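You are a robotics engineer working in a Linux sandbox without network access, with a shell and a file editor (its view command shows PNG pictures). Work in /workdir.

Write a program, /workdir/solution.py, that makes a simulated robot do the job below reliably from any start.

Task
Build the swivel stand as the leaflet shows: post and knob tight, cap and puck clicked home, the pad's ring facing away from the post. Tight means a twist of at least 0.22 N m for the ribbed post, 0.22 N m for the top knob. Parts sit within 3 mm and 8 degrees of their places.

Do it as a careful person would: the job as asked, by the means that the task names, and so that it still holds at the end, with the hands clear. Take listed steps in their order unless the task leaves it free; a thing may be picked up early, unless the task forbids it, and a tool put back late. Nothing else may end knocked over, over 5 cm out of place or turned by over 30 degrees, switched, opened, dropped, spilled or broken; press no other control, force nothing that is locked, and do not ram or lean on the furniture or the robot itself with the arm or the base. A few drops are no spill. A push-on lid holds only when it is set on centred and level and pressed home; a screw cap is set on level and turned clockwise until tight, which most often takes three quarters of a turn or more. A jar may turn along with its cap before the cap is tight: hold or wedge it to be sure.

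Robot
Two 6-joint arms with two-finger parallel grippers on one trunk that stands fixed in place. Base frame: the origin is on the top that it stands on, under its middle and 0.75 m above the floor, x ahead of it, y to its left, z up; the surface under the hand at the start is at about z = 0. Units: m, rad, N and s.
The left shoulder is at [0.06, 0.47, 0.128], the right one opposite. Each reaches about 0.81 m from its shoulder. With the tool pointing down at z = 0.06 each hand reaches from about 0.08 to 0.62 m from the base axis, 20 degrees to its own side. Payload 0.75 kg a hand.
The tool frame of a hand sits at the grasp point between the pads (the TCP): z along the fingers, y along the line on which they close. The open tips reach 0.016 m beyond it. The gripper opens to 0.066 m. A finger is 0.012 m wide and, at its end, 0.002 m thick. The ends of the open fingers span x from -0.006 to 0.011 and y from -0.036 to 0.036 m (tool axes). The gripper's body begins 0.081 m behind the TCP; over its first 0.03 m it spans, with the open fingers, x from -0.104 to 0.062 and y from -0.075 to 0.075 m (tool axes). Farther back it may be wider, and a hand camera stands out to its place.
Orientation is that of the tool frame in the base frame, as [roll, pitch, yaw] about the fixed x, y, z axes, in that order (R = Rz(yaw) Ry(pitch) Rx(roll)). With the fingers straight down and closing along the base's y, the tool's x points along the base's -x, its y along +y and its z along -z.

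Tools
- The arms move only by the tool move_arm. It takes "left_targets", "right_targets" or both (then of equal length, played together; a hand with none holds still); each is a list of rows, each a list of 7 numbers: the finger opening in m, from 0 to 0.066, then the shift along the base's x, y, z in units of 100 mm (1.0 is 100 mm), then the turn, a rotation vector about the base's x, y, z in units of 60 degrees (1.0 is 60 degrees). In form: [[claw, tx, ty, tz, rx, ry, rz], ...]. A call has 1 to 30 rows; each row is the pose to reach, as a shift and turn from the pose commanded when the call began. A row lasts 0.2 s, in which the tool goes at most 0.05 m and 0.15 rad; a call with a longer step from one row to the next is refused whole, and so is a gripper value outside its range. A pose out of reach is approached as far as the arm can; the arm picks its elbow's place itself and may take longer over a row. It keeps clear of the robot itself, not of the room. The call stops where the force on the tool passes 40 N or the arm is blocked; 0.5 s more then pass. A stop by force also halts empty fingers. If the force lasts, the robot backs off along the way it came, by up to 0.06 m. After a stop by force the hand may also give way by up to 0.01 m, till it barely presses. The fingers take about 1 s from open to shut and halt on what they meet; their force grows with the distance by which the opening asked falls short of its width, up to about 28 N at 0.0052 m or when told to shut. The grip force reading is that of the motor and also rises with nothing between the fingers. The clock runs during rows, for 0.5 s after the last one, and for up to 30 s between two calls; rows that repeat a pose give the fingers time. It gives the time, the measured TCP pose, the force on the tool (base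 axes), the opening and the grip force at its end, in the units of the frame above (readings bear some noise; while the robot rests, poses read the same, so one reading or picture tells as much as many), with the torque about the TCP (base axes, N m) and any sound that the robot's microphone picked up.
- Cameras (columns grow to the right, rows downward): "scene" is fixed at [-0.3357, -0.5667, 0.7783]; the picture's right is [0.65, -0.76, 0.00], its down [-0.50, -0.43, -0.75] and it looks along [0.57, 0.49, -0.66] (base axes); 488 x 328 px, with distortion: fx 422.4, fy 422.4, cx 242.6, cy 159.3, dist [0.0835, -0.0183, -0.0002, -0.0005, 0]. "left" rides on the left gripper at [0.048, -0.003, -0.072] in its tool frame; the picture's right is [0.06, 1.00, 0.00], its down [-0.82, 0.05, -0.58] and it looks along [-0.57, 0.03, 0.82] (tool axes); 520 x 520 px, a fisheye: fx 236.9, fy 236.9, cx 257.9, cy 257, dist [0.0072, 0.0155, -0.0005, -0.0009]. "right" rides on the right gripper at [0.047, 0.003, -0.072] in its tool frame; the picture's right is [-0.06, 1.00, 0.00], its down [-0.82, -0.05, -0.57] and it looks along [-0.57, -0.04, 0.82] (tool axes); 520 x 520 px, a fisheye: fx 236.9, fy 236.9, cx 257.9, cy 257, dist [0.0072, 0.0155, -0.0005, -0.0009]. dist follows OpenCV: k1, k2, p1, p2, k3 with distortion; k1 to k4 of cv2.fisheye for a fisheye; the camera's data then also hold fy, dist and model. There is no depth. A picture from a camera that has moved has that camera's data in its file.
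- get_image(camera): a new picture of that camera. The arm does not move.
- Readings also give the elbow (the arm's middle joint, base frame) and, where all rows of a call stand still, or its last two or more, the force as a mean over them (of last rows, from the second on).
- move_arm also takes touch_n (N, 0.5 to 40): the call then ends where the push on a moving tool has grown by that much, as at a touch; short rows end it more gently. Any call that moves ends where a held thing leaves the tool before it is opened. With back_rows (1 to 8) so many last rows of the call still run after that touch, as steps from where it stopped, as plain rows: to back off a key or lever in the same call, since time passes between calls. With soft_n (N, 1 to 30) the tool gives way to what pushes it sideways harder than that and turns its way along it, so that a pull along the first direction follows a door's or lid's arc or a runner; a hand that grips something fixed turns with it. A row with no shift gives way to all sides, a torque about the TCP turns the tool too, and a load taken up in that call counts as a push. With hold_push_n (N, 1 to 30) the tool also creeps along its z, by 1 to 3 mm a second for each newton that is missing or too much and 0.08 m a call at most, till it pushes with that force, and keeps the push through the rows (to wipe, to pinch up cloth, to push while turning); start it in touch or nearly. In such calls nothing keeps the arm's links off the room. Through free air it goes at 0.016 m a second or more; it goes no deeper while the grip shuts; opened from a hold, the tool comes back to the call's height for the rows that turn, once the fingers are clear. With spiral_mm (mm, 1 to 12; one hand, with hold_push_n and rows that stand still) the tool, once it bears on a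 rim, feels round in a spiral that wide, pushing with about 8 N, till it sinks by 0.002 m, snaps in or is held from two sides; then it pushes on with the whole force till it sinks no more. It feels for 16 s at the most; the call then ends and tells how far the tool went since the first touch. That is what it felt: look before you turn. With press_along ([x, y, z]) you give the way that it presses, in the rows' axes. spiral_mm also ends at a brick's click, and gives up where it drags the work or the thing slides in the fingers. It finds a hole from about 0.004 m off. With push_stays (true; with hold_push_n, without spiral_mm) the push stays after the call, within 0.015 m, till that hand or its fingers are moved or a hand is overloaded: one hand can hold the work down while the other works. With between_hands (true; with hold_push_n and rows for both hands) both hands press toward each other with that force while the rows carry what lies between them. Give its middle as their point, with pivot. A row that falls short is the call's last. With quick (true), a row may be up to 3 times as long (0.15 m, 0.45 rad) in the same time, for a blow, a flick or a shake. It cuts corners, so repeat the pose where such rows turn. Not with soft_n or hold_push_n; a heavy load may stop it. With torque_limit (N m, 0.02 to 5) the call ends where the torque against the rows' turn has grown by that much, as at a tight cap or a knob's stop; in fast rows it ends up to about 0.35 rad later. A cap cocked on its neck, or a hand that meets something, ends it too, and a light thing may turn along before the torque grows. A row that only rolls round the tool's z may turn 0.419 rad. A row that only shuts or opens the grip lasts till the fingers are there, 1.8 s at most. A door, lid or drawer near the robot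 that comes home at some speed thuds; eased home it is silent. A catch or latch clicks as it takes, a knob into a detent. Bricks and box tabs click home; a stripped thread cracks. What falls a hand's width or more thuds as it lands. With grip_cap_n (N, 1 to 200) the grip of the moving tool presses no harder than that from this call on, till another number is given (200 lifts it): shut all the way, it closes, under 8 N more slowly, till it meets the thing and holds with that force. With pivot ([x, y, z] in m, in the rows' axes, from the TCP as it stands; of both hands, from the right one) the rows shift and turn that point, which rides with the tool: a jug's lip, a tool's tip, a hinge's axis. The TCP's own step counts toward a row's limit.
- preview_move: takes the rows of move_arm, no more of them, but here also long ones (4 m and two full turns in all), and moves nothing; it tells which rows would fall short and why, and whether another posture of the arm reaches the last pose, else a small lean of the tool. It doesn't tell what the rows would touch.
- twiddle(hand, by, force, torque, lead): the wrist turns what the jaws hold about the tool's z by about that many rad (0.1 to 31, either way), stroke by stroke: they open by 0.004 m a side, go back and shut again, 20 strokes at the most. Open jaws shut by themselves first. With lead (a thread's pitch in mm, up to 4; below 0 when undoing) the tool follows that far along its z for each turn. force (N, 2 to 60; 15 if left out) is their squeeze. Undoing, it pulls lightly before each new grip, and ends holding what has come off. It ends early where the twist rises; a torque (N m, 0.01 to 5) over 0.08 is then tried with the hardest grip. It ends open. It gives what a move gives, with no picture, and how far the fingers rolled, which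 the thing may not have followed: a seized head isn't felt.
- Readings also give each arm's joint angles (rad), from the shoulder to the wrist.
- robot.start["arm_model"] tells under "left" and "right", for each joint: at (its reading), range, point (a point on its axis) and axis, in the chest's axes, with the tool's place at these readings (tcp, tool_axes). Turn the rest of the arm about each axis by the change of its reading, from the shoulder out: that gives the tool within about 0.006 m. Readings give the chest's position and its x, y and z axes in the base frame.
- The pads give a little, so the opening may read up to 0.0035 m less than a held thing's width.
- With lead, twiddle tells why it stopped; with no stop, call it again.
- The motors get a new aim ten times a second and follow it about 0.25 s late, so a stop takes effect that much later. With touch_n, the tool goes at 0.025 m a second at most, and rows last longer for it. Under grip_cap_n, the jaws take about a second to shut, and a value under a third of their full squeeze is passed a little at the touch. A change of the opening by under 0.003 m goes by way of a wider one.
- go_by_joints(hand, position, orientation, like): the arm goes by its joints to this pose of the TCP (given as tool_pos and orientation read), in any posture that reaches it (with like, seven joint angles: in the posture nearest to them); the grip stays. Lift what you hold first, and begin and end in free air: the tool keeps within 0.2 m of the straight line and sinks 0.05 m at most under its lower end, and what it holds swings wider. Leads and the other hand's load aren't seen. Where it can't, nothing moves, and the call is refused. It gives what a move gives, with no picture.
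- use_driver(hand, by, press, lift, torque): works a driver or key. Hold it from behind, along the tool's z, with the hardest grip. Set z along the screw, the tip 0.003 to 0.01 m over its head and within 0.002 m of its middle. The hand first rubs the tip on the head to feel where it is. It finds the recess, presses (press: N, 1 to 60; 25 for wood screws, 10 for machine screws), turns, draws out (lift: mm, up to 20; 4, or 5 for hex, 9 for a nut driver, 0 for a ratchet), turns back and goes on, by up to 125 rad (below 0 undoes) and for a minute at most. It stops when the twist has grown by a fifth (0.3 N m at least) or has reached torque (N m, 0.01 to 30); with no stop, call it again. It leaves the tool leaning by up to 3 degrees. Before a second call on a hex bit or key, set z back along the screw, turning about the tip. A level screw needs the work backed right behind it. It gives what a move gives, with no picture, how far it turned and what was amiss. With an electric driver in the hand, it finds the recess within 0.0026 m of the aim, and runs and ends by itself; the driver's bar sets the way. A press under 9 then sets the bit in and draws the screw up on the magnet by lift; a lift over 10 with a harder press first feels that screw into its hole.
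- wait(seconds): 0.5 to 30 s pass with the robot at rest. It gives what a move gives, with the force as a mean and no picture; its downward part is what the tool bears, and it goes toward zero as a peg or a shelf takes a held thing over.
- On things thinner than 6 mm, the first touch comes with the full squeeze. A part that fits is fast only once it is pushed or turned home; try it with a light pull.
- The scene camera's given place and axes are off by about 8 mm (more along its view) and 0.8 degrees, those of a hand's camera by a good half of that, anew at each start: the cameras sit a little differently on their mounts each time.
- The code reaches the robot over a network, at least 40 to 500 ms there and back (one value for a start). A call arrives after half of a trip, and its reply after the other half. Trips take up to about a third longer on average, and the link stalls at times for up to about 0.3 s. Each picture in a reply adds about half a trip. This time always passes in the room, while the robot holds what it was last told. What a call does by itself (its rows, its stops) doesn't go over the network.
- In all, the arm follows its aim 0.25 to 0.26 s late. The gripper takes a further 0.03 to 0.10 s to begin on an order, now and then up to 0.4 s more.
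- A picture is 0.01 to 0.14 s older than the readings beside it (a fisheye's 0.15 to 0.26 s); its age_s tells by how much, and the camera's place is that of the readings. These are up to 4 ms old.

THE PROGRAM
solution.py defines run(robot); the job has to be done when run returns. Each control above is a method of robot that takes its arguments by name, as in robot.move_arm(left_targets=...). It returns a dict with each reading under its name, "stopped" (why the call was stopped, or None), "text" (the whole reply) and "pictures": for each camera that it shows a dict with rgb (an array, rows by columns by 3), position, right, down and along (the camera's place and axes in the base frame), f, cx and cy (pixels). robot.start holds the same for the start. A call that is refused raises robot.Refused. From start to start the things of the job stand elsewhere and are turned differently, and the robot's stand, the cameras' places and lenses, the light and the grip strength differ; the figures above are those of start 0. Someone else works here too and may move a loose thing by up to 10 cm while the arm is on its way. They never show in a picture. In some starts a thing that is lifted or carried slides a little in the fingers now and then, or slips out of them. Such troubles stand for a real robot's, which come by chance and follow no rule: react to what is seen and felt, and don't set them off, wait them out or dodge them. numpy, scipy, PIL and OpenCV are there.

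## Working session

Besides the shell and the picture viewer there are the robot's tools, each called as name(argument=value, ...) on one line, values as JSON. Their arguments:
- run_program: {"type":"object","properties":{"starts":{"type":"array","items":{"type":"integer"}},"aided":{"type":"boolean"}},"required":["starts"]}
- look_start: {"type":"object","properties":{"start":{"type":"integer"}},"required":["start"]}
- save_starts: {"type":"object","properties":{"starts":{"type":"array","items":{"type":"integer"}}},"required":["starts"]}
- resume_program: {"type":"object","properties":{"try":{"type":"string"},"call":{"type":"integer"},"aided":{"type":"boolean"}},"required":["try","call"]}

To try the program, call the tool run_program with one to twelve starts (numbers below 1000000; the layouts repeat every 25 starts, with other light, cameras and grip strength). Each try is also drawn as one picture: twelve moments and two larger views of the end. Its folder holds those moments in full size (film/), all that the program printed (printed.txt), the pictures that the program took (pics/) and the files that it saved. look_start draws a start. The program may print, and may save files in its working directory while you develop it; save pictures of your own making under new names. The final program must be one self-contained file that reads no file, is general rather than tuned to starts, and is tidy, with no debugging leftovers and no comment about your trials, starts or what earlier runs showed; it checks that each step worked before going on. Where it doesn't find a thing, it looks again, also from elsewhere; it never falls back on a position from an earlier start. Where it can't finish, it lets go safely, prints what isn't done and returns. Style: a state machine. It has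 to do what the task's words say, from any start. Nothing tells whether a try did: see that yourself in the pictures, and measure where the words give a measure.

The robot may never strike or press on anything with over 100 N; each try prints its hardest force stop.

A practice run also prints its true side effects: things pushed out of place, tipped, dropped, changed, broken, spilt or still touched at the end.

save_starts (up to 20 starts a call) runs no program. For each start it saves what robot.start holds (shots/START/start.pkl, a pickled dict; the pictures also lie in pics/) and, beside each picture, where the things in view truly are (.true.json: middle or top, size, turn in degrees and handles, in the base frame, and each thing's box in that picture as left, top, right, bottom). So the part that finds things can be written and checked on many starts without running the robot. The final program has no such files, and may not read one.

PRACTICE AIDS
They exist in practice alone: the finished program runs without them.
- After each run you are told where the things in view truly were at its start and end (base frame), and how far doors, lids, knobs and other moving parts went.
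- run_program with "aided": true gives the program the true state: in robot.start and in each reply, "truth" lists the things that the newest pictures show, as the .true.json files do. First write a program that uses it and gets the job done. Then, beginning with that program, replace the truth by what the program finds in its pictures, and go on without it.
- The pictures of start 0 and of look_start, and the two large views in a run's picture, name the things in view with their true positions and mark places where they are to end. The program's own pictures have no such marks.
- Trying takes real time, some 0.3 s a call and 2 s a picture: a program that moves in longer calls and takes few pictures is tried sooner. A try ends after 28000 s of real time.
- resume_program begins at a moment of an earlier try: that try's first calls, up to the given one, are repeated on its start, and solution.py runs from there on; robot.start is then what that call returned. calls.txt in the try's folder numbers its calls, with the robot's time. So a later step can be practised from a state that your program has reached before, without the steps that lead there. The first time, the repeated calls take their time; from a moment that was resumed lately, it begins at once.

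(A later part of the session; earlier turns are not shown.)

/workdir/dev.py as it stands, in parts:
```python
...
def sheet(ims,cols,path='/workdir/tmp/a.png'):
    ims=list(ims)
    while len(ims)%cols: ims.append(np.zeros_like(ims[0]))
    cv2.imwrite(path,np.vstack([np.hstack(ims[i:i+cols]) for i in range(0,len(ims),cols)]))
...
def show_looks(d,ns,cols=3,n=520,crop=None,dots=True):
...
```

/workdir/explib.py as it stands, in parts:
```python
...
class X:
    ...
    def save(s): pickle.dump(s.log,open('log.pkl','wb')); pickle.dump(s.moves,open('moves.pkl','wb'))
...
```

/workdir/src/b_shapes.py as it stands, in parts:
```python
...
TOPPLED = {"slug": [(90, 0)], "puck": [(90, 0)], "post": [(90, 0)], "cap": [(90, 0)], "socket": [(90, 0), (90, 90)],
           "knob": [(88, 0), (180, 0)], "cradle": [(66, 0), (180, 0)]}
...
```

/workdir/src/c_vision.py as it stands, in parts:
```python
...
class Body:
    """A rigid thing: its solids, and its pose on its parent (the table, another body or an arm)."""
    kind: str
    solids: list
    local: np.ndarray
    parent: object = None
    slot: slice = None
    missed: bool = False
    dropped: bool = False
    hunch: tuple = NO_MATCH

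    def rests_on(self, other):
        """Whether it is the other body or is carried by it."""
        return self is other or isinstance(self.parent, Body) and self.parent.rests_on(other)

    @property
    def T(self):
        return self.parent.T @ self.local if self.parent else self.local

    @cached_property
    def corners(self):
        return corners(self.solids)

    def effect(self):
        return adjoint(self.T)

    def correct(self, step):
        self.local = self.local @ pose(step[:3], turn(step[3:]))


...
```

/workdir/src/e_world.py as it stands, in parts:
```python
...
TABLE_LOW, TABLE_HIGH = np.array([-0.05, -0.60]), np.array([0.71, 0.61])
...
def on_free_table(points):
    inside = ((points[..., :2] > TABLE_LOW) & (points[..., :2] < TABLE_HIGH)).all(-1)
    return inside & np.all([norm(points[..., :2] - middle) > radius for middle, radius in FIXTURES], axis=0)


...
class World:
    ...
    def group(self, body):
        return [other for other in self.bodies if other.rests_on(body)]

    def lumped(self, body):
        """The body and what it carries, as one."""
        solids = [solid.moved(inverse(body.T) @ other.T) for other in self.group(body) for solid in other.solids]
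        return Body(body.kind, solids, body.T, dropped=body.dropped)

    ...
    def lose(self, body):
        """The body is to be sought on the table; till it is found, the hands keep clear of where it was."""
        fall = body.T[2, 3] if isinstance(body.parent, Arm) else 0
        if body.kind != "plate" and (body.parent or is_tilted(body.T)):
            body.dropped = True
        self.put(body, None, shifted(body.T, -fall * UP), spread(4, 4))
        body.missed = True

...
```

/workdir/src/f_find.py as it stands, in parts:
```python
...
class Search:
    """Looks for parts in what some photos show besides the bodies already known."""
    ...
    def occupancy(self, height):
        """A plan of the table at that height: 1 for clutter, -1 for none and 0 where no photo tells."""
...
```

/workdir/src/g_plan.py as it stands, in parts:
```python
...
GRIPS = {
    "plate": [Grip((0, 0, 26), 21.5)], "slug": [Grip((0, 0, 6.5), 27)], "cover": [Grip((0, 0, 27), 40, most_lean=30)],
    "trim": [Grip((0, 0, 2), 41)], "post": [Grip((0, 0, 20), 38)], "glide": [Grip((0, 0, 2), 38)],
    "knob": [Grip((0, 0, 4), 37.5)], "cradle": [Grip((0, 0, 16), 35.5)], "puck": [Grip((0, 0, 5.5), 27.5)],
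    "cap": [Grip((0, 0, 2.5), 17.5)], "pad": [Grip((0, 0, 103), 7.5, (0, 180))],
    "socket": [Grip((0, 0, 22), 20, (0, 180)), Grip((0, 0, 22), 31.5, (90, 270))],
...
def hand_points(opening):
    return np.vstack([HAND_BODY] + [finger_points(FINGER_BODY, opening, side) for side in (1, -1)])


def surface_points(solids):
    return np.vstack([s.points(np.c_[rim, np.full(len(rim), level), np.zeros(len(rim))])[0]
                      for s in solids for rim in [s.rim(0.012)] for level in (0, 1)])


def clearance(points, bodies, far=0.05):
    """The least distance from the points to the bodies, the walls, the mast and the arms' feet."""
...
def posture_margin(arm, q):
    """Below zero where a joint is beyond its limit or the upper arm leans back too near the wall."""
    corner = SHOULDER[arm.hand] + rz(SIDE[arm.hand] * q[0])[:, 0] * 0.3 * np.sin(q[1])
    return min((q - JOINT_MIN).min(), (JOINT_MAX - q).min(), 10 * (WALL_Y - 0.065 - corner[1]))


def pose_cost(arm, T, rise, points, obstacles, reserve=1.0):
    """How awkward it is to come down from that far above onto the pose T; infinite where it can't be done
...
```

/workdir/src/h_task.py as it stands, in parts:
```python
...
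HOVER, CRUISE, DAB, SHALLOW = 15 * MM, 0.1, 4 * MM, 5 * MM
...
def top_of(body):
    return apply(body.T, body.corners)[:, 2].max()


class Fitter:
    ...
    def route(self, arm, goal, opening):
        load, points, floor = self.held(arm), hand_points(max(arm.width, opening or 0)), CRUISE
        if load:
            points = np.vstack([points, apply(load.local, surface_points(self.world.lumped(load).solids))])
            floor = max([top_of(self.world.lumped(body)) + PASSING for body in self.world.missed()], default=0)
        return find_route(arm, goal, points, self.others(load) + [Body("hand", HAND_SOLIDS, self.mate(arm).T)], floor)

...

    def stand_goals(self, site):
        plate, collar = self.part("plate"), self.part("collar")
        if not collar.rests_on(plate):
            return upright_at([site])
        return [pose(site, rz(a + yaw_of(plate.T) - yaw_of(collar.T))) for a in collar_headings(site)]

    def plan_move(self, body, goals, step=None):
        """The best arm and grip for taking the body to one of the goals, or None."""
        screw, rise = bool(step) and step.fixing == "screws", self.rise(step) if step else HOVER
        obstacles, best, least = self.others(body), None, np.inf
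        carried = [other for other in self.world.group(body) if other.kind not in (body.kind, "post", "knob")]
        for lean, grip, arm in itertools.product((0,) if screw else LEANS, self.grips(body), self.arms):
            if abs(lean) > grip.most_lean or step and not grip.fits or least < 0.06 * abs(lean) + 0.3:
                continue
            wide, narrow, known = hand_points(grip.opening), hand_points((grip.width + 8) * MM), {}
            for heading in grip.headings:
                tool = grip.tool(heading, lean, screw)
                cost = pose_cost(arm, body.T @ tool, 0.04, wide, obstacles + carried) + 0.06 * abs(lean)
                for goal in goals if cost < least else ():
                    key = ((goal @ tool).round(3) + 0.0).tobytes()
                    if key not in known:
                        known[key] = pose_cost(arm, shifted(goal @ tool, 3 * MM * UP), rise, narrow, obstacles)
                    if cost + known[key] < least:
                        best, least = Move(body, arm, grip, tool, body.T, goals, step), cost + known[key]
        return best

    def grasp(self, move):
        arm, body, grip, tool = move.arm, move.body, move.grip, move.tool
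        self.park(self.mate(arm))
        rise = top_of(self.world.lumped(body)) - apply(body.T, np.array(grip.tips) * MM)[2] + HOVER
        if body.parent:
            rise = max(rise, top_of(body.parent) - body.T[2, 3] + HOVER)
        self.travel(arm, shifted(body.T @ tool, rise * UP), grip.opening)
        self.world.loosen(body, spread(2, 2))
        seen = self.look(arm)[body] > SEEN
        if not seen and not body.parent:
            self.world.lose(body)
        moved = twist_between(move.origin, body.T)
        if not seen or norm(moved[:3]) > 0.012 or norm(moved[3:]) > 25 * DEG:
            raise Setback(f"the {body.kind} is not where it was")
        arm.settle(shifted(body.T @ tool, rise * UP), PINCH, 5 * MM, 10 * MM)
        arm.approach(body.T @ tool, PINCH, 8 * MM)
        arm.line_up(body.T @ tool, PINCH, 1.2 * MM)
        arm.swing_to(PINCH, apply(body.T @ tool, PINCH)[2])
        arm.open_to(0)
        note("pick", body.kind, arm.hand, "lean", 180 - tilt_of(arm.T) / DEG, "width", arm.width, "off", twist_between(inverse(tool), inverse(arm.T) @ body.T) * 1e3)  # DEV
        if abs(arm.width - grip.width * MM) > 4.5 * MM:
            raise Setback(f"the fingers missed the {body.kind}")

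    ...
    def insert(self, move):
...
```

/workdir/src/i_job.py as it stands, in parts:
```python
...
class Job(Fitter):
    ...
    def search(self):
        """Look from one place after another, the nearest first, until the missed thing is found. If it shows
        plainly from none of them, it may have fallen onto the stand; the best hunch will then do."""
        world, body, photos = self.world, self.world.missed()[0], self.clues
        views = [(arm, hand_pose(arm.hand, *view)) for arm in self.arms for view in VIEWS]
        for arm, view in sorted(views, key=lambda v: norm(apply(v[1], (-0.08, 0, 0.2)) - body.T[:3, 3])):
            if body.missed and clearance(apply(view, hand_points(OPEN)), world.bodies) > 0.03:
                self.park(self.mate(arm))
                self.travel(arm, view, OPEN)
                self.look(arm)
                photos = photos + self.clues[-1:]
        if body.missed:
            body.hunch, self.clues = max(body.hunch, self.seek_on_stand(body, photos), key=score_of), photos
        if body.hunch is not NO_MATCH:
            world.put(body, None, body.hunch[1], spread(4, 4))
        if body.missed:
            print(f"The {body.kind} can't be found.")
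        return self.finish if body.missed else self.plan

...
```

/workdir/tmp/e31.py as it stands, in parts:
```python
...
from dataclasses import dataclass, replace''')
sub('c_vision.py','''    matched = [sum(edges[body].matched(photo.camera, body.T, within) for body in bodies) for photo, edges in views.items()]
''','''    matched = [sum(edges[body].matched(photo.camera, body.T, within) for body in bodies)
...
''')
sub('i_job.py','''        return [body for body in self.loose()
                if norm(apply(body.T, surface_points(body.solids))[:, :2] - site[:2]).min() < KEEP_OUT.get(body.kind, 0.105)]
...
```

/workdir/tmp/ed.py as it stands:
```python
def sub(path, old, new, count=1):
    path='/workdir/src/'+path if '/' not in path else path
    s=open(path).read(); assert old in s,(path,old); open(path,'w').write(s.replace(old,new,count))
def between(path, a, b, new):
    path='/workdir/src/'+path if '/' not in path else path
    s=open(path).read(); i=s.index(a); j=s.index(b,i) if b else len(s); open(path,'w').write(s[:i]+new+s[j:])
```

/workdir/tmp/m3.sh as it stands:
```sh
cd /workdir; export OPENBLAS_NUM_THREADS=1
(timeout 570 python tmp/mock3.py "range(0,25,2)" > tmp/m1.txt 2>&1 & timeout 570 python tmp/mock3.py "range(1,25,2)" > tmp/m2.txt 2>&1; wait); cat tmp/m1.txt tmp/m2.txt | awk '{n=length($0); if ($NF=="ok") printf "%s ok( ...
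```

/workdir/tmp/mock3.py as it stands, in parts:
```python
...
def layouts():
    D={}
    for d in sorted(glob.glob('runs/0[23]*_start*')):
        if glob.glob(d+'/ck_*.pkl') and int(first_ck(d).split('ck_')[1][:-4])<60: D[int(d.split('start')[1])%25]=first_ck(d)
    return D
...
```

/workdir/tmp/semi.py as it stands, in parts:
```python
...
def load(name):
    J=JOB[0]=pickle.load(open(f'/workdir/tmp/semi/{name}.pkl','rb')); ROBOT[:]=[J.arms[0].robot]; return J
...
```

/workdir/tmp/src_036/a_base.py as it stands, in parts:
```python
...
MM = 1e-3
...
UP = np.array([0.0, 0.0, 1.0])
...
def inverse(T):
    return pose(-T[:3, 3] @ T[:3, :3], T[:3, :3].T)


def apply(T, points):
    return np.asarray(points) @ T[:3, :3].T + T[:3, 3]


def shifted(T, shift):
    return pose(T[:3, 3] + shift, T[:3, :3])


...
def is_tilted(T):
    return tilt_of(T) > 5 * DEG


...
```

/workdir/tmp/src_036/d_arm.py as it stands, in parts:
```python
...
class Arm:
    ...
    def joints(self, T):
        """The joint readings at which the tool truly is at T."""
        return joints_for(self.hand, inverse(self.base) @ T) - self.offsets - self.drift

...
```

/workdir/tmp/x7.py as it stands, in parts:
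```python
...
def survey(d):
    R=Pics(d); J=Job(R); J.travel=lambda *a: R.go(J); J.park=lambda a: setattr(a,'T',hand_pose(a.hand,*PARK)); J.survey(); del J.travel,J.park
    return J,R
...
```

```bash
cd /workdir && for s in 1008 1012 1016; do echo == $s; grep "pick\|SETBACK\|inspected\|matches\|perch\|TRUE" runs/041_start$s/notes.txt | cut -c1-170 | awk '/EMULATED/{f=1} f' | tail -n 42; done
```

```text
== 1008
[94] SETBACK EMULATED slug at [12.32 33.13  0.  ]
[98]    TRUE slug True [222.05  23.7    0.  ] ([0.228, 0.231, 0.007], [0.0, 0.014], -142.0, 0) [0.209, -0.011, 0.03]
[143]    perch 0.436 0.562
[143]    TRUE slug False [ 182.42 -568.44    0.  ] ([0.228, 0.231, 0.007], [0.0, 0.014], -142.0, 0) [0.209, -0.011, 0.03]
[148]    matches [np.float64(0.3831130943790122)]
[148]    inspected slug 90.0 [ 0.04 -1.    0.  ] [ 185.62 -564.64    0.  ] ([0.228, 0.231, 0.007], [0.0, 0.014], -142.0, 0)
[148]    TRUE slug False [ 185.36 -558.05   13.65] ([0.228, 0.231, 0.007], [0.0, 0.014], -142.0, 0) [0.209, -0.011, 0.03]
[154] pick slug right lean 29.843 width 0.0 off [-0.02 -0.3   0.75  5.28  2.76 -1.47]
[154] SETBACK the fingers missed the slug
[160]    TRUE slug False [ 181.16 -565.95   13.65] ([0.228, 0.231, 0.007], [0.0, 0.014], -142.0, 0) [0.209, -0.011, 0.03]
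[166] pick slug right lean 30.458 width 0.0 off [-0.55  0.68 -0.11 -9.37 -7.91 -0.08]
[166] SETBACK the fingers missed the slug
[172]    TRUE slug False [ 180.88 -567.38   13.65] ([0.228, 0.231, 0.007], [0.0, 0.014], -142.0, 0) [0.209, -0.011, 0.03]
[177] pick slug right lean 30.061 width 0.0 off [-0.37  0.21  0.79 -3.34 -1.05  1.68]
[177] SETBACK the fingers missed the slug
[183]    TRUE slug False [ 181.11 -567.67   13.65] ([0.228, 0.231, 0.007], [0.0, 0.014], -142.0, 0) [0.209, -0.011, 0.03]
[189] pick slug right lean 29.729 width 0.0 off [ 0.01 -0.22  0.89  3.5   4.74  1.7 ]
[189] SETBACK the fingers missed the slug
[195]    TRUE slug False [ 180.72 -567.6    13.65] ([0.228, 0.231, 0.007], [0.0, 0.014], -142.0, 0) [0.209, -0.011, 0.03]
[200] pick slug right lean 29.83 width 0.0 off [-0.11  0.45  0.39  3.06  2.98  2.2 ]
[200] SETBACK the fingers missed the slug
[206]    TRUE slug False [ 180.77 -567.67   13.65] ([0.228, 0.231, 0.007], [0.0, 0.014], -142.0, 0) [0.209, -0.011, 0.03]
[211] pick slug right lean 29.826 width 0.0 off [ 0.9  -0.47  0.5   3.42  3.05 -1.37]
[211] SETBACK the fingers missed the slug
[217]    TRUE slug False [ 180.8  -567.68   13.65] ([0.228, 0.231, 0.007], [0.0, 0.014], -142.0, 0) [0.209, -0.011, 0.03]
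[222] pick slug right lean 29.818 width 0.0 off [ 0.36 -0.2   0.76  1.33  3.18 -4.13]
[222] SETBACK the fingers missed the slug
[228]    TRUE slug False [ 180.81 -567.54   13.65] ([0.228, 0.231, 0.007], [0.0, 0.014], -142.0, 0) [0.209, -0.011, 0.03]
[233] pick slug right lean 30.091 width 0.0 off [ 1.45 -0.63 -0.02 -1.77 -1.58 -0.96]
[233] SETBACK the fingers missed the slug
[239]    TRUE slug False [ 180.86 -567.68   13.65] ([0.228, 0.231, 0.007], [0.0, 0.014], -142.0, 0) [0.209, -0.011, 0.03]
[245] pick slug right lean 29.796 width 0.0 off [ 0.26  0.61  1.17 -5.71  3.59 -0.15]
[245] SETBACK the fingers missed the slug
[251]    TRUE slug False [ 180.7  -567.57   13.65] ([0.228, 0.231, 0.007], [0.0, 0.014], -142.0, 0) [0.209, -0.011, 0.03]
[256] pick slug right lean 30.027 width 0.0 off [ 0.2  -0.29  0.31  1.77 -0.47  1.16]
[256] SETBACK the fingers missed the slug
[262]    TRUE slug False [ 180.55 -567.85   13.65] ([0.228, 0.231, 0.007], [0.0, 0.014], -142.0, 0) [0.209, -0.011, 0.03]
[267] pick slug right lean 29.558 width 0.0 off [ 1.25 -1.28  1.37  6.19  7.74 -2.17]
[267] SETBACK the fingers missed the slug
[273]    TRUE slug False [ 180.51 -567.6    13.65] ([0.228, 0.231, 0.007], [0.0, 0.014], -142.0, 0) [0.209, -0.011, 0.03]
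== 1012
[290] SETBACK the slug is not where it was
[294]    TRUE slug True [ 409.15 -551.6     0.  ] ([0.181, -0.041, 0.015], [0.008, 0.022], 158.0, 0) [0.214, -0.021, 0.03]
[329]    TRUE slug False [ 226.78 -561.1     0.  ] ([0.181, -0.041, 0.015], [0.008, 0.022], 158.0, 0) [0.214, -0.021, 0.03]
[332] SETBACK the slug is not where it was
[336]    TRUE slug True [ 226.78 -561.1     0.  ] ([0.181, -0.041, 0.015], [0.008, 0.022], 158.0, 0) [0.214, -0.021, 0.03]
[350]    TRUE slug False [ 409.35 -553.33    0.  ] ([0.181, -0.041, 0.015], [0.008, 0.022], 158.0, 0) [0.214, -0.021, 0.03]
[352] SETBACK the slug is not where it was
[356]    TRUE slug True [ 409.36 -553.33    0.  ] ([0.181, -0.041, 0.015], [0.008, 0.022], 158.0, 0) [0.214, -0.021, 0.03]
[391]    TRUE slug False [ 229.89 -559.89    0.  ] ([0.181, -0.041, 0.015], [0.008, 0.022], 158.0, 0) [0.214, -0.021, 0.03]
[394] SETBACK the slug is not where it was
[398]    TRUE slug True [ 229.89 -559.89    0.  ] ([0.181, -0.041, 0.015], [0.008, 0.022], 158.0, 0) [0.214, -0.021, 0.03]
[410]    TRUE slug False [ 412.45 -553.4     0.  ] ([0.181, -0.041, 0.015], [0.008, 0.022], 158.0, 0) [0.214, -0.021, 0.03]
[412] SETBACK the slug is not where it was
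[416]    TRUE slug True [ 412.45 -553.4     0.  ] ([0.181, -0.041, 0.015], [0.008, 0.022], 158.0, 0) [0.214, -0.021, 0.03]
[428]    TRUE slug False [ 412.18 -552.58    0.  ] ([0.181, -0.041, 0.015], [0.008, 0.022], 158.0, 0) [0.214, -0.021, 0.03]
[430] SETBACK the slug is not where it was
[434]    TRUE slug True [ 412.18 -552.58    0.  ] ([0.181, -0.041, 0.015], [0.008, 0.022], 158.0, 0) [0.214, -0.021, 0.03]
[469]    TRUE slug False [ 227.52 -562.59    0.  ] ([0.181, -0.041, 0.015], [0.008, 0.022], 158.0, 0) [0.214, -0.021, 0.03]
[472] SETBACK the slug is not where it was
[476]    TRUE slug True [ 227.52 -562.59    0.  ] ([0.181, -0.041, 0.015], [0.008, 0.022], 158.0, 0) [0.214, -0.021, 0.03]
[511]    TRUE slug False [ 228.96 -559.31    0.  ] ([0.181, -0.041, 0.015], [0.008, 0.022], 158.0, 0) [0.214, -0.021, 0.03]
[514] SETBACK the slug is not where it was
[518]    TRUE slug True [ 228.96 -559.31    0.  ] ([0.181, -0.041, 0.015], [0.008, 0.022], 158.0, 0) [0.214, -0.021, 0.03]
[553]    TRUE slug False [ 228.16 -561.5     0.  ] ([0.181, -0.041, 0.015], [0.008, 0.022], 158.0, 0) [0.214, -0.021, 0.03]
[556] SETBACK the slug is not where it was
[560]    TRUE slug True [ 228.16 -561.5     0.  ] ([0.181, -0.041, 0.015], [0.008, 0.022], 158.0, 0) [0.214, -0.021, 0.03]
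[595]    TRUE slug False [ 224.52 -559.29    0.  ] ([0.181, -0.041, 0.015], [0.008, 0.022], 158.0, 0) [0.214, -0.021, 0.03]
[598] SETBACK the slug is not where it was
[602]    TRUE slug True [ 224.52 -559.29    0.  ] ([0.181, -0.041, 0.015], [0.008, 0.022], 158.0, 0) [0.214, -0.021, 0.03]
[637]    TRUE slug False [ 229.96 -560.09    0.  ] ([0.181, -0.041, 0.015], [0.008, 0.022], 158.0, 0) [0.214, -0.021, 0.03]
[640] SETBACK the slug is not where it was
[644]    TRUE slug True [ 229.96 -560.09    0.  ] ([0.181, -0.041, 0.015], [0.008, 0.022], 158.0, 0) [0.214, -0.021, 0.03]
[656]    TRUE slug False [ 411.61 -553.23    0.  ] ([0.181, -0.041, 0.015], [0.008, 0.022], 158.0, 0) [0.214, -0.021, 0.03]
[658] SETBACK the slug is not where it was
[662]    TRUE slug True [ 411.61 -553.23    0.  ] ([0.181, -0.041, 0.015], [0.008, 0.022], 158.0, 0) [0.214, -0.021, 0.03]
[674]    TRUE slug False [ 411.94 -550.44    0.  ] ([0.181, -0.041, 0.015], [0.008, 0.022], 158.0, 0) [0.214, -0.021, 0.03]
[676] SETBACK the slug is not where it was
[680]    TRUE slug True [ 411.94 -550.44    0.  ] ([0.181, -0.041, 0.015], [0.008, 0.022], 158.0, 0) [0.214, -0.021, 0.03]
[692]    TRUE slug False [ 411.61 -552.46    0.  ] ([0.181, -0.041, 0.015], [0.008, 0.022], 158.0, 0) [0.214, -0.021, 0.03]
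[694] SETBACK the slug is not where it was
[698]    TRUE slug True [ 411.61 -552.46    0.  ] ([0.181, -0.041, 0.015], [0.008, 0.022], 158.0, 0) [0.214, -0.021, 0.03]
[733]    TRUE slug False [ 221.81 -559.      0.  ] ([0.181, -0.041, 0.015], [0.008, 0.022], 158.0, 0) [0.214, -0.021, 0.03]
== 1016
[152]    TRUE slug False [245.93 103.15   0.  ] ([0.241, 0.104, 0.007], [0.0, 0.014], 50.0, 0) [0.207, -0.012, 0.03]
[160] pick slug left lean 0.043 width 0.027 off [ 0.09  1.88  1.15  0.72  0.17 -2.32]
[187] pick slug left lean 20.059 width 0.027 off [ 1.1  -0.69  0.07  2.5  -1.03 -0.11]
[191] SETBACK EMULATED slug at [-17.68  34.84   0.  ]
[195]    TRUE slug True [193.32  24.31   0.  ] ([0.188, 0.022, 0.015], [0.008, 0.022], 64.0, 0) [0.207, -0.011, 0.03]
[228]    TRUE slug False [ 407.28 -556.03    0.  ] ([0.239, 0.008, 0.015], [0.008, 0.022], -44.0, 180) [0.207, -0.011, 0.03]
[233]    matches [np.float64(0.5298887391802991)]
[233]    inspected slug 90.0 [-0.72  0.7   0.  ] [ 407.83 -554.57    0.  ] ([0.239, 0.008, 0.015], [0.008, 0.022], -44.0, 180)
[233]    TRUE slug False [ 412.56 -559.18   13.65] ([0.239, 0.008, 0.015], [0.008, 0.022], -44.0, 180) [0.207, -0.011, 0.03]
[235] SETBACK the slug is not where it was
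[239]    TRUE slug True [ 412.56 -559.17   13.65] ([0.239, 0.008, 0.015], [0.008, 0.022], -44.0, 180) [0.207, -0.011, 0.03]
[274]    perch 0.426 0.571
[274]    TRUE slug False [ 220.95 -563.25    0.  ] ([0.239, 0.008, 0.015], [0.008, 0.022], -44.0, 180) [0.207, -0.011, 0.03]
[279]    matches [np.float64(0.3443518713004119)]
[279]    inspected slug 0.0 [0. 0. 1.] [ 221.64 -565.72   -0.  ] ([0.239, 0.008, 0.015], [0.008, 0.022], -44.0, 180)
[279]    TRUE slug False [ 221.64 -565.72   -0.  ] ([0.239, 0.008, 0.015], [0.008, 0.022], -44.0, 180) [0.207, -0.011, 0.03]
[281] SETBACK the slug is not where it was
[285]    TRUE slug True [ 221.64 -565.72   -0.  ] ([0.239, 0.008, 0.015], [0.008, 0.022], -44.0, 180) [0.207, -0.011, 0.03]
[320]    TRUE slug False [ 230.46 -560.99    0.  ] ([0.239, 0.008, 0.015], [0.008, 0.022], -44.0, 180) [0.207, -0.011, 0.03]
[323] SETBACK the slug is not where it was
[327]    TRUE slug True [ 230.46 -560.99    0.  ] ([0.239, 0.008, 0.015], [0.008, 0.022], -44.0, 180) [0.207, -0.011, 0.03]
[362]    TRUE slug False [ 226.74 -562.47    0.  ] ([0.239, 0.008, 0.015], [0.008, 0.022], -44.0, 180) [0.207, -0.011, 0.03]
[365] SETBACK the slug is not where it was
[369]    TRUE slug True [ 226.74 -562.47    0.  ] ([0.239, 0.008, 0.015], [0.008, 0.022], -44.0, 180) [0.207, -0.011, 0.03]
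[383]    TRUE slug False [ 410.64 -557.99    0.  ] ([0.239, 0.008, 0.015], [0.008, 0.022], -44.0, 180) [0.207, -0.011, 0.03]
[385] SETBACK the slug is not where it was
[389]    TRUE slug True [ 410.64 -557.99    0.  ] ([0.239, 0.008, 0.015], [0.008, 0.022], -44.0, 180) [0.207, -0.011, 0.03]
[401]    TRUE slug False [ 409.18 -559.07    0.  ] ([0.239, 0.008, 0.015], [0.008, 0.022], -44.0, 180) [0.207, -0.011, 0.03]
[403] SETBACK the slug is not where it was
[407]    TRUE slug True [ 409.18 -559.07    0.  ] ([0.239, 0.008, 0.015], [0.008, 0.022], -44.0, 180) [0.207, -0.011, 0.03]
[442]    TRUE slug False [ 228.65 -562.8     0.  ] ([0.239, 0.008, 0.015], [0.008, 0.022], -44.0, 180) [0.207, -0.011, 0.03]
[445] SETBACK the slug is not where it was
[449]    TRUE slug True [ 228.65 -562.8     0.  ] ([0.239, 0.008, 0.015], [0.008, 0.022], -44.0, 180) [0.207, -0.011, 0.03]
[484]    TRUE slug False [ 227.7  -560.66    0.  ] ([0.239, 0.008, 0.015], [0.008, 0.022], -44.0, 180) [0.207, -0.011, 0.03]
[487] SETBACK the slug is not where it was
[491]    TRUE slug True [ 227.7  -560.66    0.  ] ([0.239, 0.008, 0.015], [0.008, 0.022], -44.0, 180) [0.207, -0.011, 0.03]
[526]    TRUE slug False [ 227.15 -562.8     0.  ] ([0.239, 0.008, 0.015], [0.008, 0.022], -44.0, 180) [0.207, -0.011, 0.03]
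[529] SETBACK the slug is not where it was
[533]    TRUE slug True [ 227.15 -562.8     0.  ] ([0.239, 0.008, 0.015], [0.008, 0.022], -44.0, 180) [0.207, -0.011, 0.03]
[547]    TRUE slug False [ 409.   -557.66    0.  ] ([0.239, 0.008, 0.015], [0.008, 0.022], -44.0, 180) [0.207, -0.011, 0.03]
[549] SETBACK the slug is not where it was
[553]    TRUE slug True [ 409.   -557.66    0.  ] ([0.239, 0.008, 0.015], [0.008, 0.022], -44.0, 180) [0.207, -0.011, 0.03]
```

```bash
cd /workdir && export OPENBLAS_NUM_THREADS=1 && python - <<'E'
from dev import *
show_looks('runs/041_start1016',[225,228,235,274,281,320],cols=3,n=430)
E
python - <<'E'
from dev import *
for k in (24,1,13):
    J=pickle.load(open(f'tmp/fail_2_{k}.pkl','rb')); m=J.move; a=m.arm; print(k,a.T[:3,3]*1e3,m.body.T[:3,3]*1e3,clearance(apply(a.T,hand_points(a.width)),[m.body])*1e3, apply(inverse(a.T)@m.body.T,[0,0,.085])*1e3)
E
grep -o "<post[^>]*>.\{200\}" tmp/m1.txt tmp/m2.txt | grep "no free" | cut -c1-250
```

```text
24 [329.68 470.79 240.76] [165.61 256.99  -0.  ] 50.0 [ 165.12 -213.32  155.3 ]
1 [329.87 469.68 240.34] [136.15 229.85   0.  ] 50.0 [ 193.63 -240.06  155.09]
13 [329.81 469.77 240.46] [ 35.99 220.08   0.  ] 50.0 [ 293.97 -249.83  154.96]
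tmp/m1.txt:<post 166,257> !the post is not where it was post:l !the left arm finds no free way post:l !the left arm finds no free way post:l !the left arm finds no free way post:l !the left arm finds no free way post:l !the l
tmp/m2.txt:<post 136,230> !the post is not where it was post:l !the left arm finds no free way post:l !the left arm finds no free way post:l !the left arm finds no free way post:l !the left arm finds no free way post:l !the l
tmp/m2.txt:<post 36,220> !the post is not where it was post:l !the left arm finds no free way post:l !the left arm finds no free way post:l !the left arm finds no free way post:l !the left arm finds no free way post:l !the l
```

View /workdir/tmp/a.png

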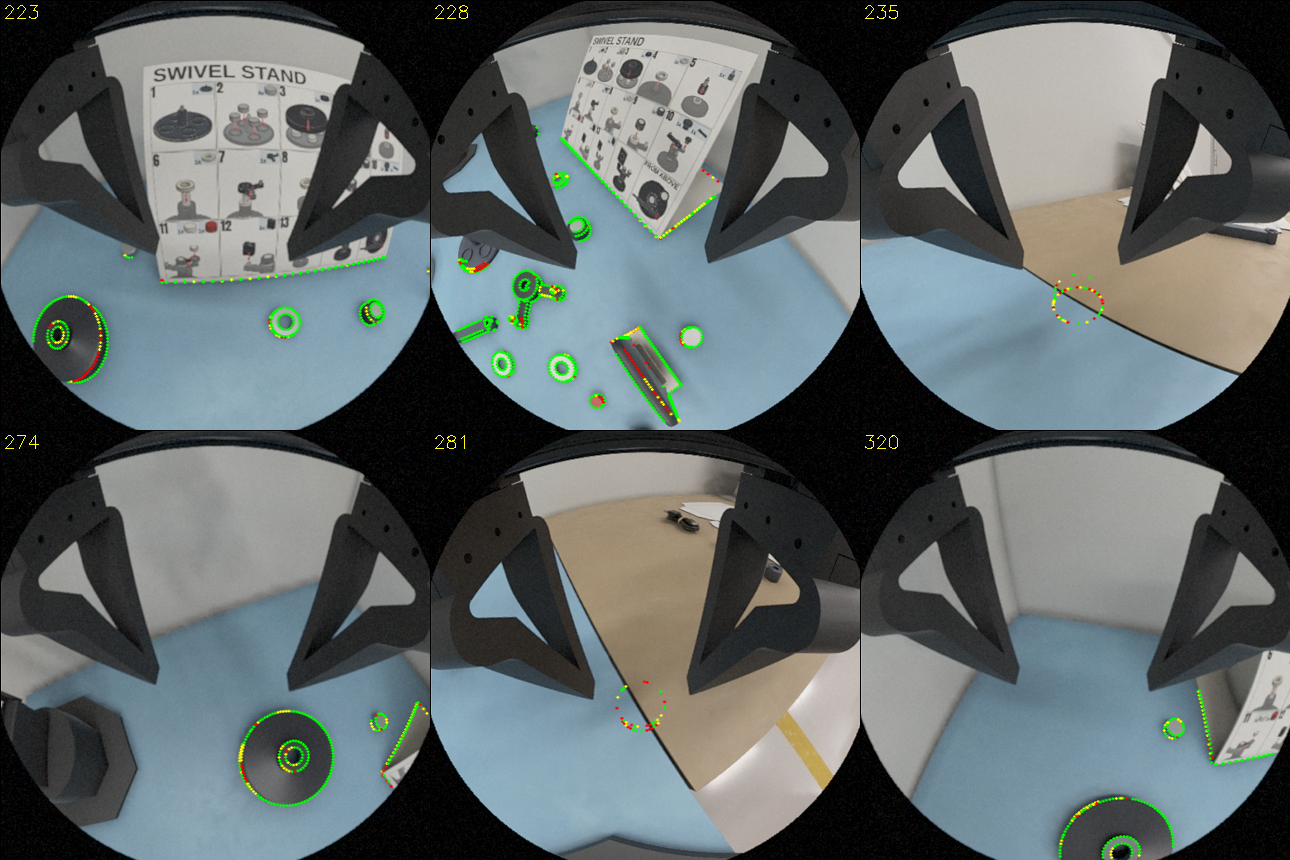

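```bash
cd /workdir && export OPENBLAS_NUM_THREADS=1 && cat > tmp/edge.py <<'E'
import sys; sys.path.insert(0,'/workdir/tmp')
from x7 import *
dev.note=lambda *a: None
d=sys.argv[1]; J,R=survey(d); dev.TABLE_LOW[:]=-.2,-.7; dev.TABLE_HIGH[:]=.8,.7
S=Search([],J.overview); o=S.occupancy(0); np.save(f'tmp/occ_{d}.npy',o)
E
for d in 035_start170 035_start171 035_start173 035_start174 035_start176 035_start178 038_start184 038_start189; do echo $d; done | xargs -P2 -n1 python tmp/edge.py; python - <<'E'
from dev import *
ims=[]
for f in sorted(glob.glob('tmp/occ_*.npy')):
    o=np.load(f); im=cv2.cvtColor((127-127*o).astype(np.uint8),cv2.COLOR_GRAY2BGR)
    cv2.rectangle(im,(50,75),(655,455),(0,0,255),1); ims.append(cv2.resize(im[::-1,::-1],(420,300),interpolation=cv2.INTER_AREA))
    print(f,[round(-700+2*np.flatnonzero(o[int((x+200)/2)-5:int((x+200)/2)+5].mean(0)<-.1)[0]) for x in (200,300,400,500)],'back',[round(-200+2*np.flatnonzero(o[:,int((y+700)/2)-5:int((y+700)/2)+5].mean(1)<-.1)[0]) for y in (-300,-200,-100,100,200,300)])
sheet(ims,3)
E
```

```text
tmp/occ_035_start170.npy [-564, -564, -564, -564] back [-50, -64, -64, -62, -60, -58]
tmp/occ_035_start171.npy [-608, -612, -614, -614] back [-60, -64, -62, -60, -60, -60]
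tmp/occ_035_start173.npy [-564, -564, -566, -566] back [-46, -62, -62, -62, -62, -36]
tmp/occ_035_start174.npy [-560, -560, -560, -560] back [-28, -68, -68, -64, -64, -10]
tmp/occ_035_start176.npy [-562, -562, -564, -564] back [20, -50, -56, -54, -52, 26]
tmp/occ_035_start178.npy [-558, -560, -560, -560] back [-32, -64, -64, -62, -64, -66]
tmp/occ_038_start184.npy [-560, -560, -560, -560] back [6, -58, -58, -58, -60, -12]
tmp/occ_038_start189.npy [-564, -562, -564, -564] back [8, -52, -50, -52, -52, -40]
```

View /workdir/tmp/a.png

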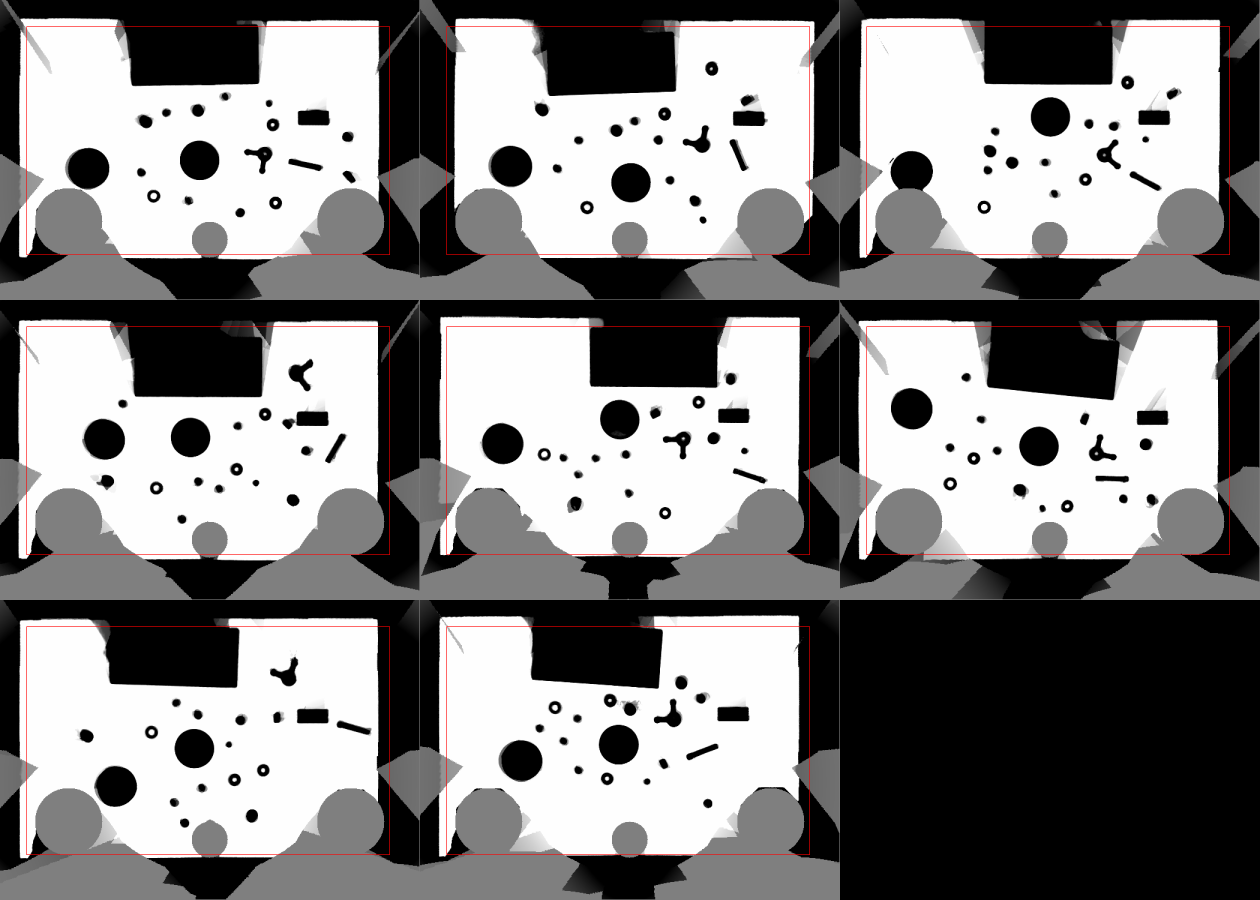

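```bash
cd /workdir && export OPENBLAS_NUM_THREADS=1 && python - <<'E'
import sys; sys.path.insert(0,'tmp')
from mock3 import *
for k,f in sorted(layouts().items()):
    J=pickle.load(open(f,'rb')); B=[b for b in J.world.bodies if b.kind in GRIPS]
    lo={b:apply(b.T,surface_points(b.solids))[:,1].min() for b in B}; b=min(lo,key=lo.get); print(k,b.kind,round(lo[b]*1e3),end='; ')
E
grep -n "TABLE_LOW\|on_free_table" src/*.py; grep -n "def locate" -B1 -A12 src/h_task.py | head -5
```

```text
0 link -428; 1 link -452; 2 link -573; 3 pad -383; 4 pad -438; 5 cradle -413; 6 glide -396; 7 collar -403; 8 pad -381; 9 link -531; 10 cradle -519; 11 socket -397; 12 pad -382; 13 pad -385; 14 pad -386; 15 link -476; 16 cradle -449; 17 pad -383; 18 collar -522; 19 socket -464; 20 cradle -473; 21 pad -439; 22 cradle -482; 23 socket -422; 24 link -452; src/e_world.py:5:TABLE_LOW, TABLE_HIGH = np.array([-0.05, -0.60]), np.array([0.71, 0.61])
src/e_world.py:46:def on_free_table(points):
src/e_world.py:47:    inside = ((points[..., :2] > TABLE_LOW) & (points[..., :2] < TABLE_HIGH)).all(-1)
src/e_world.py:67:            & (distance < 1.8 * camera[2, 3]) & on_free_table(places))
src/f_find.py:102:        xs, ys = map(np.arange, TABLE_LOW, TABLE_HIGH, (CELL, CELL))
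src/f_find.py:112:        return (sure * np.minimum(1, weights / 0.08) * on_free_table(grid)).astype(np.float32)
src/f_find.py:125:            yield np.r_[TABLE_LOW + CELL * np.array([row, column]), 0], yaws[matches[:, row, column].argmax()]
src/g_plan.py:202:            cost += 3 * hidden.mean() + 1.5 * (1 - on_free_table(ground(pose(eye), unit(spots - eye), 0)).mean())
78-
79:    def locate(self, bodies, photos, least, per_metre=0.0):
80-        """Seek the bodies in the photos. A match counts less the farther it lies from the last known place;
81-        one that falls short is kept as a hunch."""
82-        world, known = self.world, self.world.without(self.world.missed())
```

```bash
cd /workdir && export OPENBLAS_NUM_THREADS=1 && python - <<'E'
import sys; sys.path.insert(0,'tmp')
from ed import *
sub('f_find.py','''        return (sure * np.minimum(1, weights / 0.08) * on_free_table(grid)).astype(np.float32)
''','''        plan = sure * np.minimum(1, weights / 0.08) * on_free_table(grid)
        past_edge = (plan >= 0).cumprod(1) * (ys < ys[0] + 0.06)  # On the right, the table may end sooner.
        return (plan * (1 - past_edge)).astype(np.float32)
''')
E
python - <<'E'
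from dev import *
for k in (24,1,13):
    J=pickle.load(open(f'tmp/fail_2_{k}.pkl','rb')); m=J.move; a=m.arm; body=m.body
    rise = top_of(body) - apply(body.T, np.array(m.grip.tips) * MM)[2] + HOVER
    G=shifted(body.T@m.tool,rise*UP); pts=hand_points(m.grip.opening); print(a.joints(G),clearance(apply(G,pts),J.world.bodies)); r=J.route(a,G,m.grip.opening); print(r and len(r))
E
grep -o ".\{100\}<post[^>]*>.\{100\}" tmp/m1.txt tmp/m2.txt | grep "no free" | cut -c1-250
```

```text
[ 1.08 -0.33  2.29  0.04  1.19  0.06] 0.02979067197188315
[]    tight 0 0.0 14.0
None
[ 1.26 -0.28  2.25  0.01  1.21 -0.11] 0.02979067197188315
[]    tight 0 0.0 14.0
None
[ 1.67 -0.27  2.25 -0.02  1.18  0.04] 0.02979067197188311
[]    tight 0 0.0 14.0
None
tmp/m1.txt:er is not where it was cover:l trim:l <trim 152,240> !the trim is not where it was trim:l post>:l20 <post 166,257> !the post is not where it was post:l !the left arm finds no free way post:l !the left arm finds no 
tmp/m2.txt:ug:l slug:l slug:l slug:l cover:l trim:l <trim 347,230> !the trim is not where it was trim:l post:l <post 136,230> !the post is not where it was post:l !the left arm finds no free way post:l !the left arm finds no 
tmp/m2.txt:g:r slug:l slug:l cover:l <cover 395,381> !the cover is not where it was cover:l trim:l10 post>:l10 <post 36,220> !the post is not where it was post:l !the left arm finds no free way post:l !the left arm finds no 
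```

```bash
cd /workdir && export OPENBLAS_NUM_THREADS=1 && python - <<'E'
from dev import *
for k in (24,1,13):
    J=pickle.load(open(f'tmp/fail_2_{k}.pkl','rb')); m=J.move; a=m.arm; body=m.body
    rise = top_of(body) - apply(body.T, np.array(m.grip.tips) * MM)[2] + HOVER
    print(rise,[round(posture_margin(a,a.joints(shifted(body.T@m.tool,h*UP))),3) for h in (0,.04,rise)])
E
```

```text
0.0804 [np.float64(0.33), np.float64(0.081), np.float64(-0.097)]
0.0804 [np.float64(0.449), np.float64(0.177), np.float64(-0.023)]
0.0804 [np.float64(0.453), np.float64(0.174), np.float64(-0.03)]
```

```bash
cd /workdir && export OPENBLAS_NUM_THREADS=1 && python - <<'E'
import sys; sys.path.insert(0,'tmp')
from ed import *
sub('h_task.py','''    def stand_goals(self, site):''','''    def rise_over(self, body, grip):
        """How far above its grip the empty hand arrives: clear of the part, its load and its carrier."""
        rise = max(map(top_of, [body] + self.world.group(body))) - apply(body.T, np.array(grip.tips) * MM)[2]
        return max(rise, top_of(body.parent) - body.T[2, 3] if body.parent else 0) + HOVER

    def stand_goals(self, site):''')
sub('h_task.py','''        rise = top_of(self.world.lumped(body)) - apply(body.T, np.array(grip.tips) * MM)[2] + HOVER
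        if body.parent:
            rise = max(rise, top_of(body.parent) - body.T[2, 3] + HOVER)
''','''        rise = self.rise_over(body, grip)
''')
sub('h_task.py','''            for heading in grip.headings:
                tool = grip.tool(heading, lean, screw)
                cost = pose_cost(arm, body.T @ tool, 0.04, wide,''','''            descent = max(0.04, self.rise_over(body, grip))
            for heading in grip.headings:
                tool = grip.tool(heading, lean, screw)
                cost = pose_cost(arm, body.T @ tool, descent, wide,''')
sub('c_vision.py','''    dropped: bool = False
''','''    dropped: bool = False
    losses: int = 0
''')
sub('e_world.py','''        """The body is to be sought on the table; till it is found, the hands keep clear of where it was."""
        fall = body.T[2, 3] if isinstance(body.parent, Arm) else 0
        if body.kind != "plate" and (body.parent or is_tilted(body.T)):
            body.dropped = True
''','''        """The body is to be sought on the table; till it is found, the hands keep clear of where it was.
        One that is lost time and again may have fallen over, just like a dropped one."""
        fall, body.losses = body.T[2, 3] if isinstance(body.parent, Arm) else 0, body.losses + 1
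        if body.parent or is_tilted(body.T) or body.losses > 2 and body.kind in TOPPLED:
            body.dropped = body.kind != "plate"
''')
sub('i_job.py','''        if body.missed:
            body.hunch, self.clues =''','''        if body.missed:
            body.dropped |= body.kind in TOPPLED and not self.overview
            body.hunch, self.clues =''')
sub('i_job.py','''        plainly from none of them, it may have fallen onto the stand; the best hunch will then do."""''','''        plainly from none of them, it may have fallen over or onto the stand; the best hunch will then do."""''')
E
rm tmp/fail_*; SEED=2 bash tmp/m3.sh
```

```text
150 ok(26); 152 ok(29); 154 ok(34); 6 ok(27); 133 ok(27); 135 ok(25); 137 ok(29); 139 ok(24); 141 ok(31); 143 ok(45); 145 ok(27); 147 ok(39); 149 ok(30); 151 ok(28); 153 ok(28); 155 ok(25); 157 ok(25); 134 ok(26); 136 ok(23); 138 ok(26); 140 ok(24); 142 ok(25); 144 ok(28); 146 ok(25); 148 ok(27); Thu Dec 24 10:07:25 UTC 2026
```

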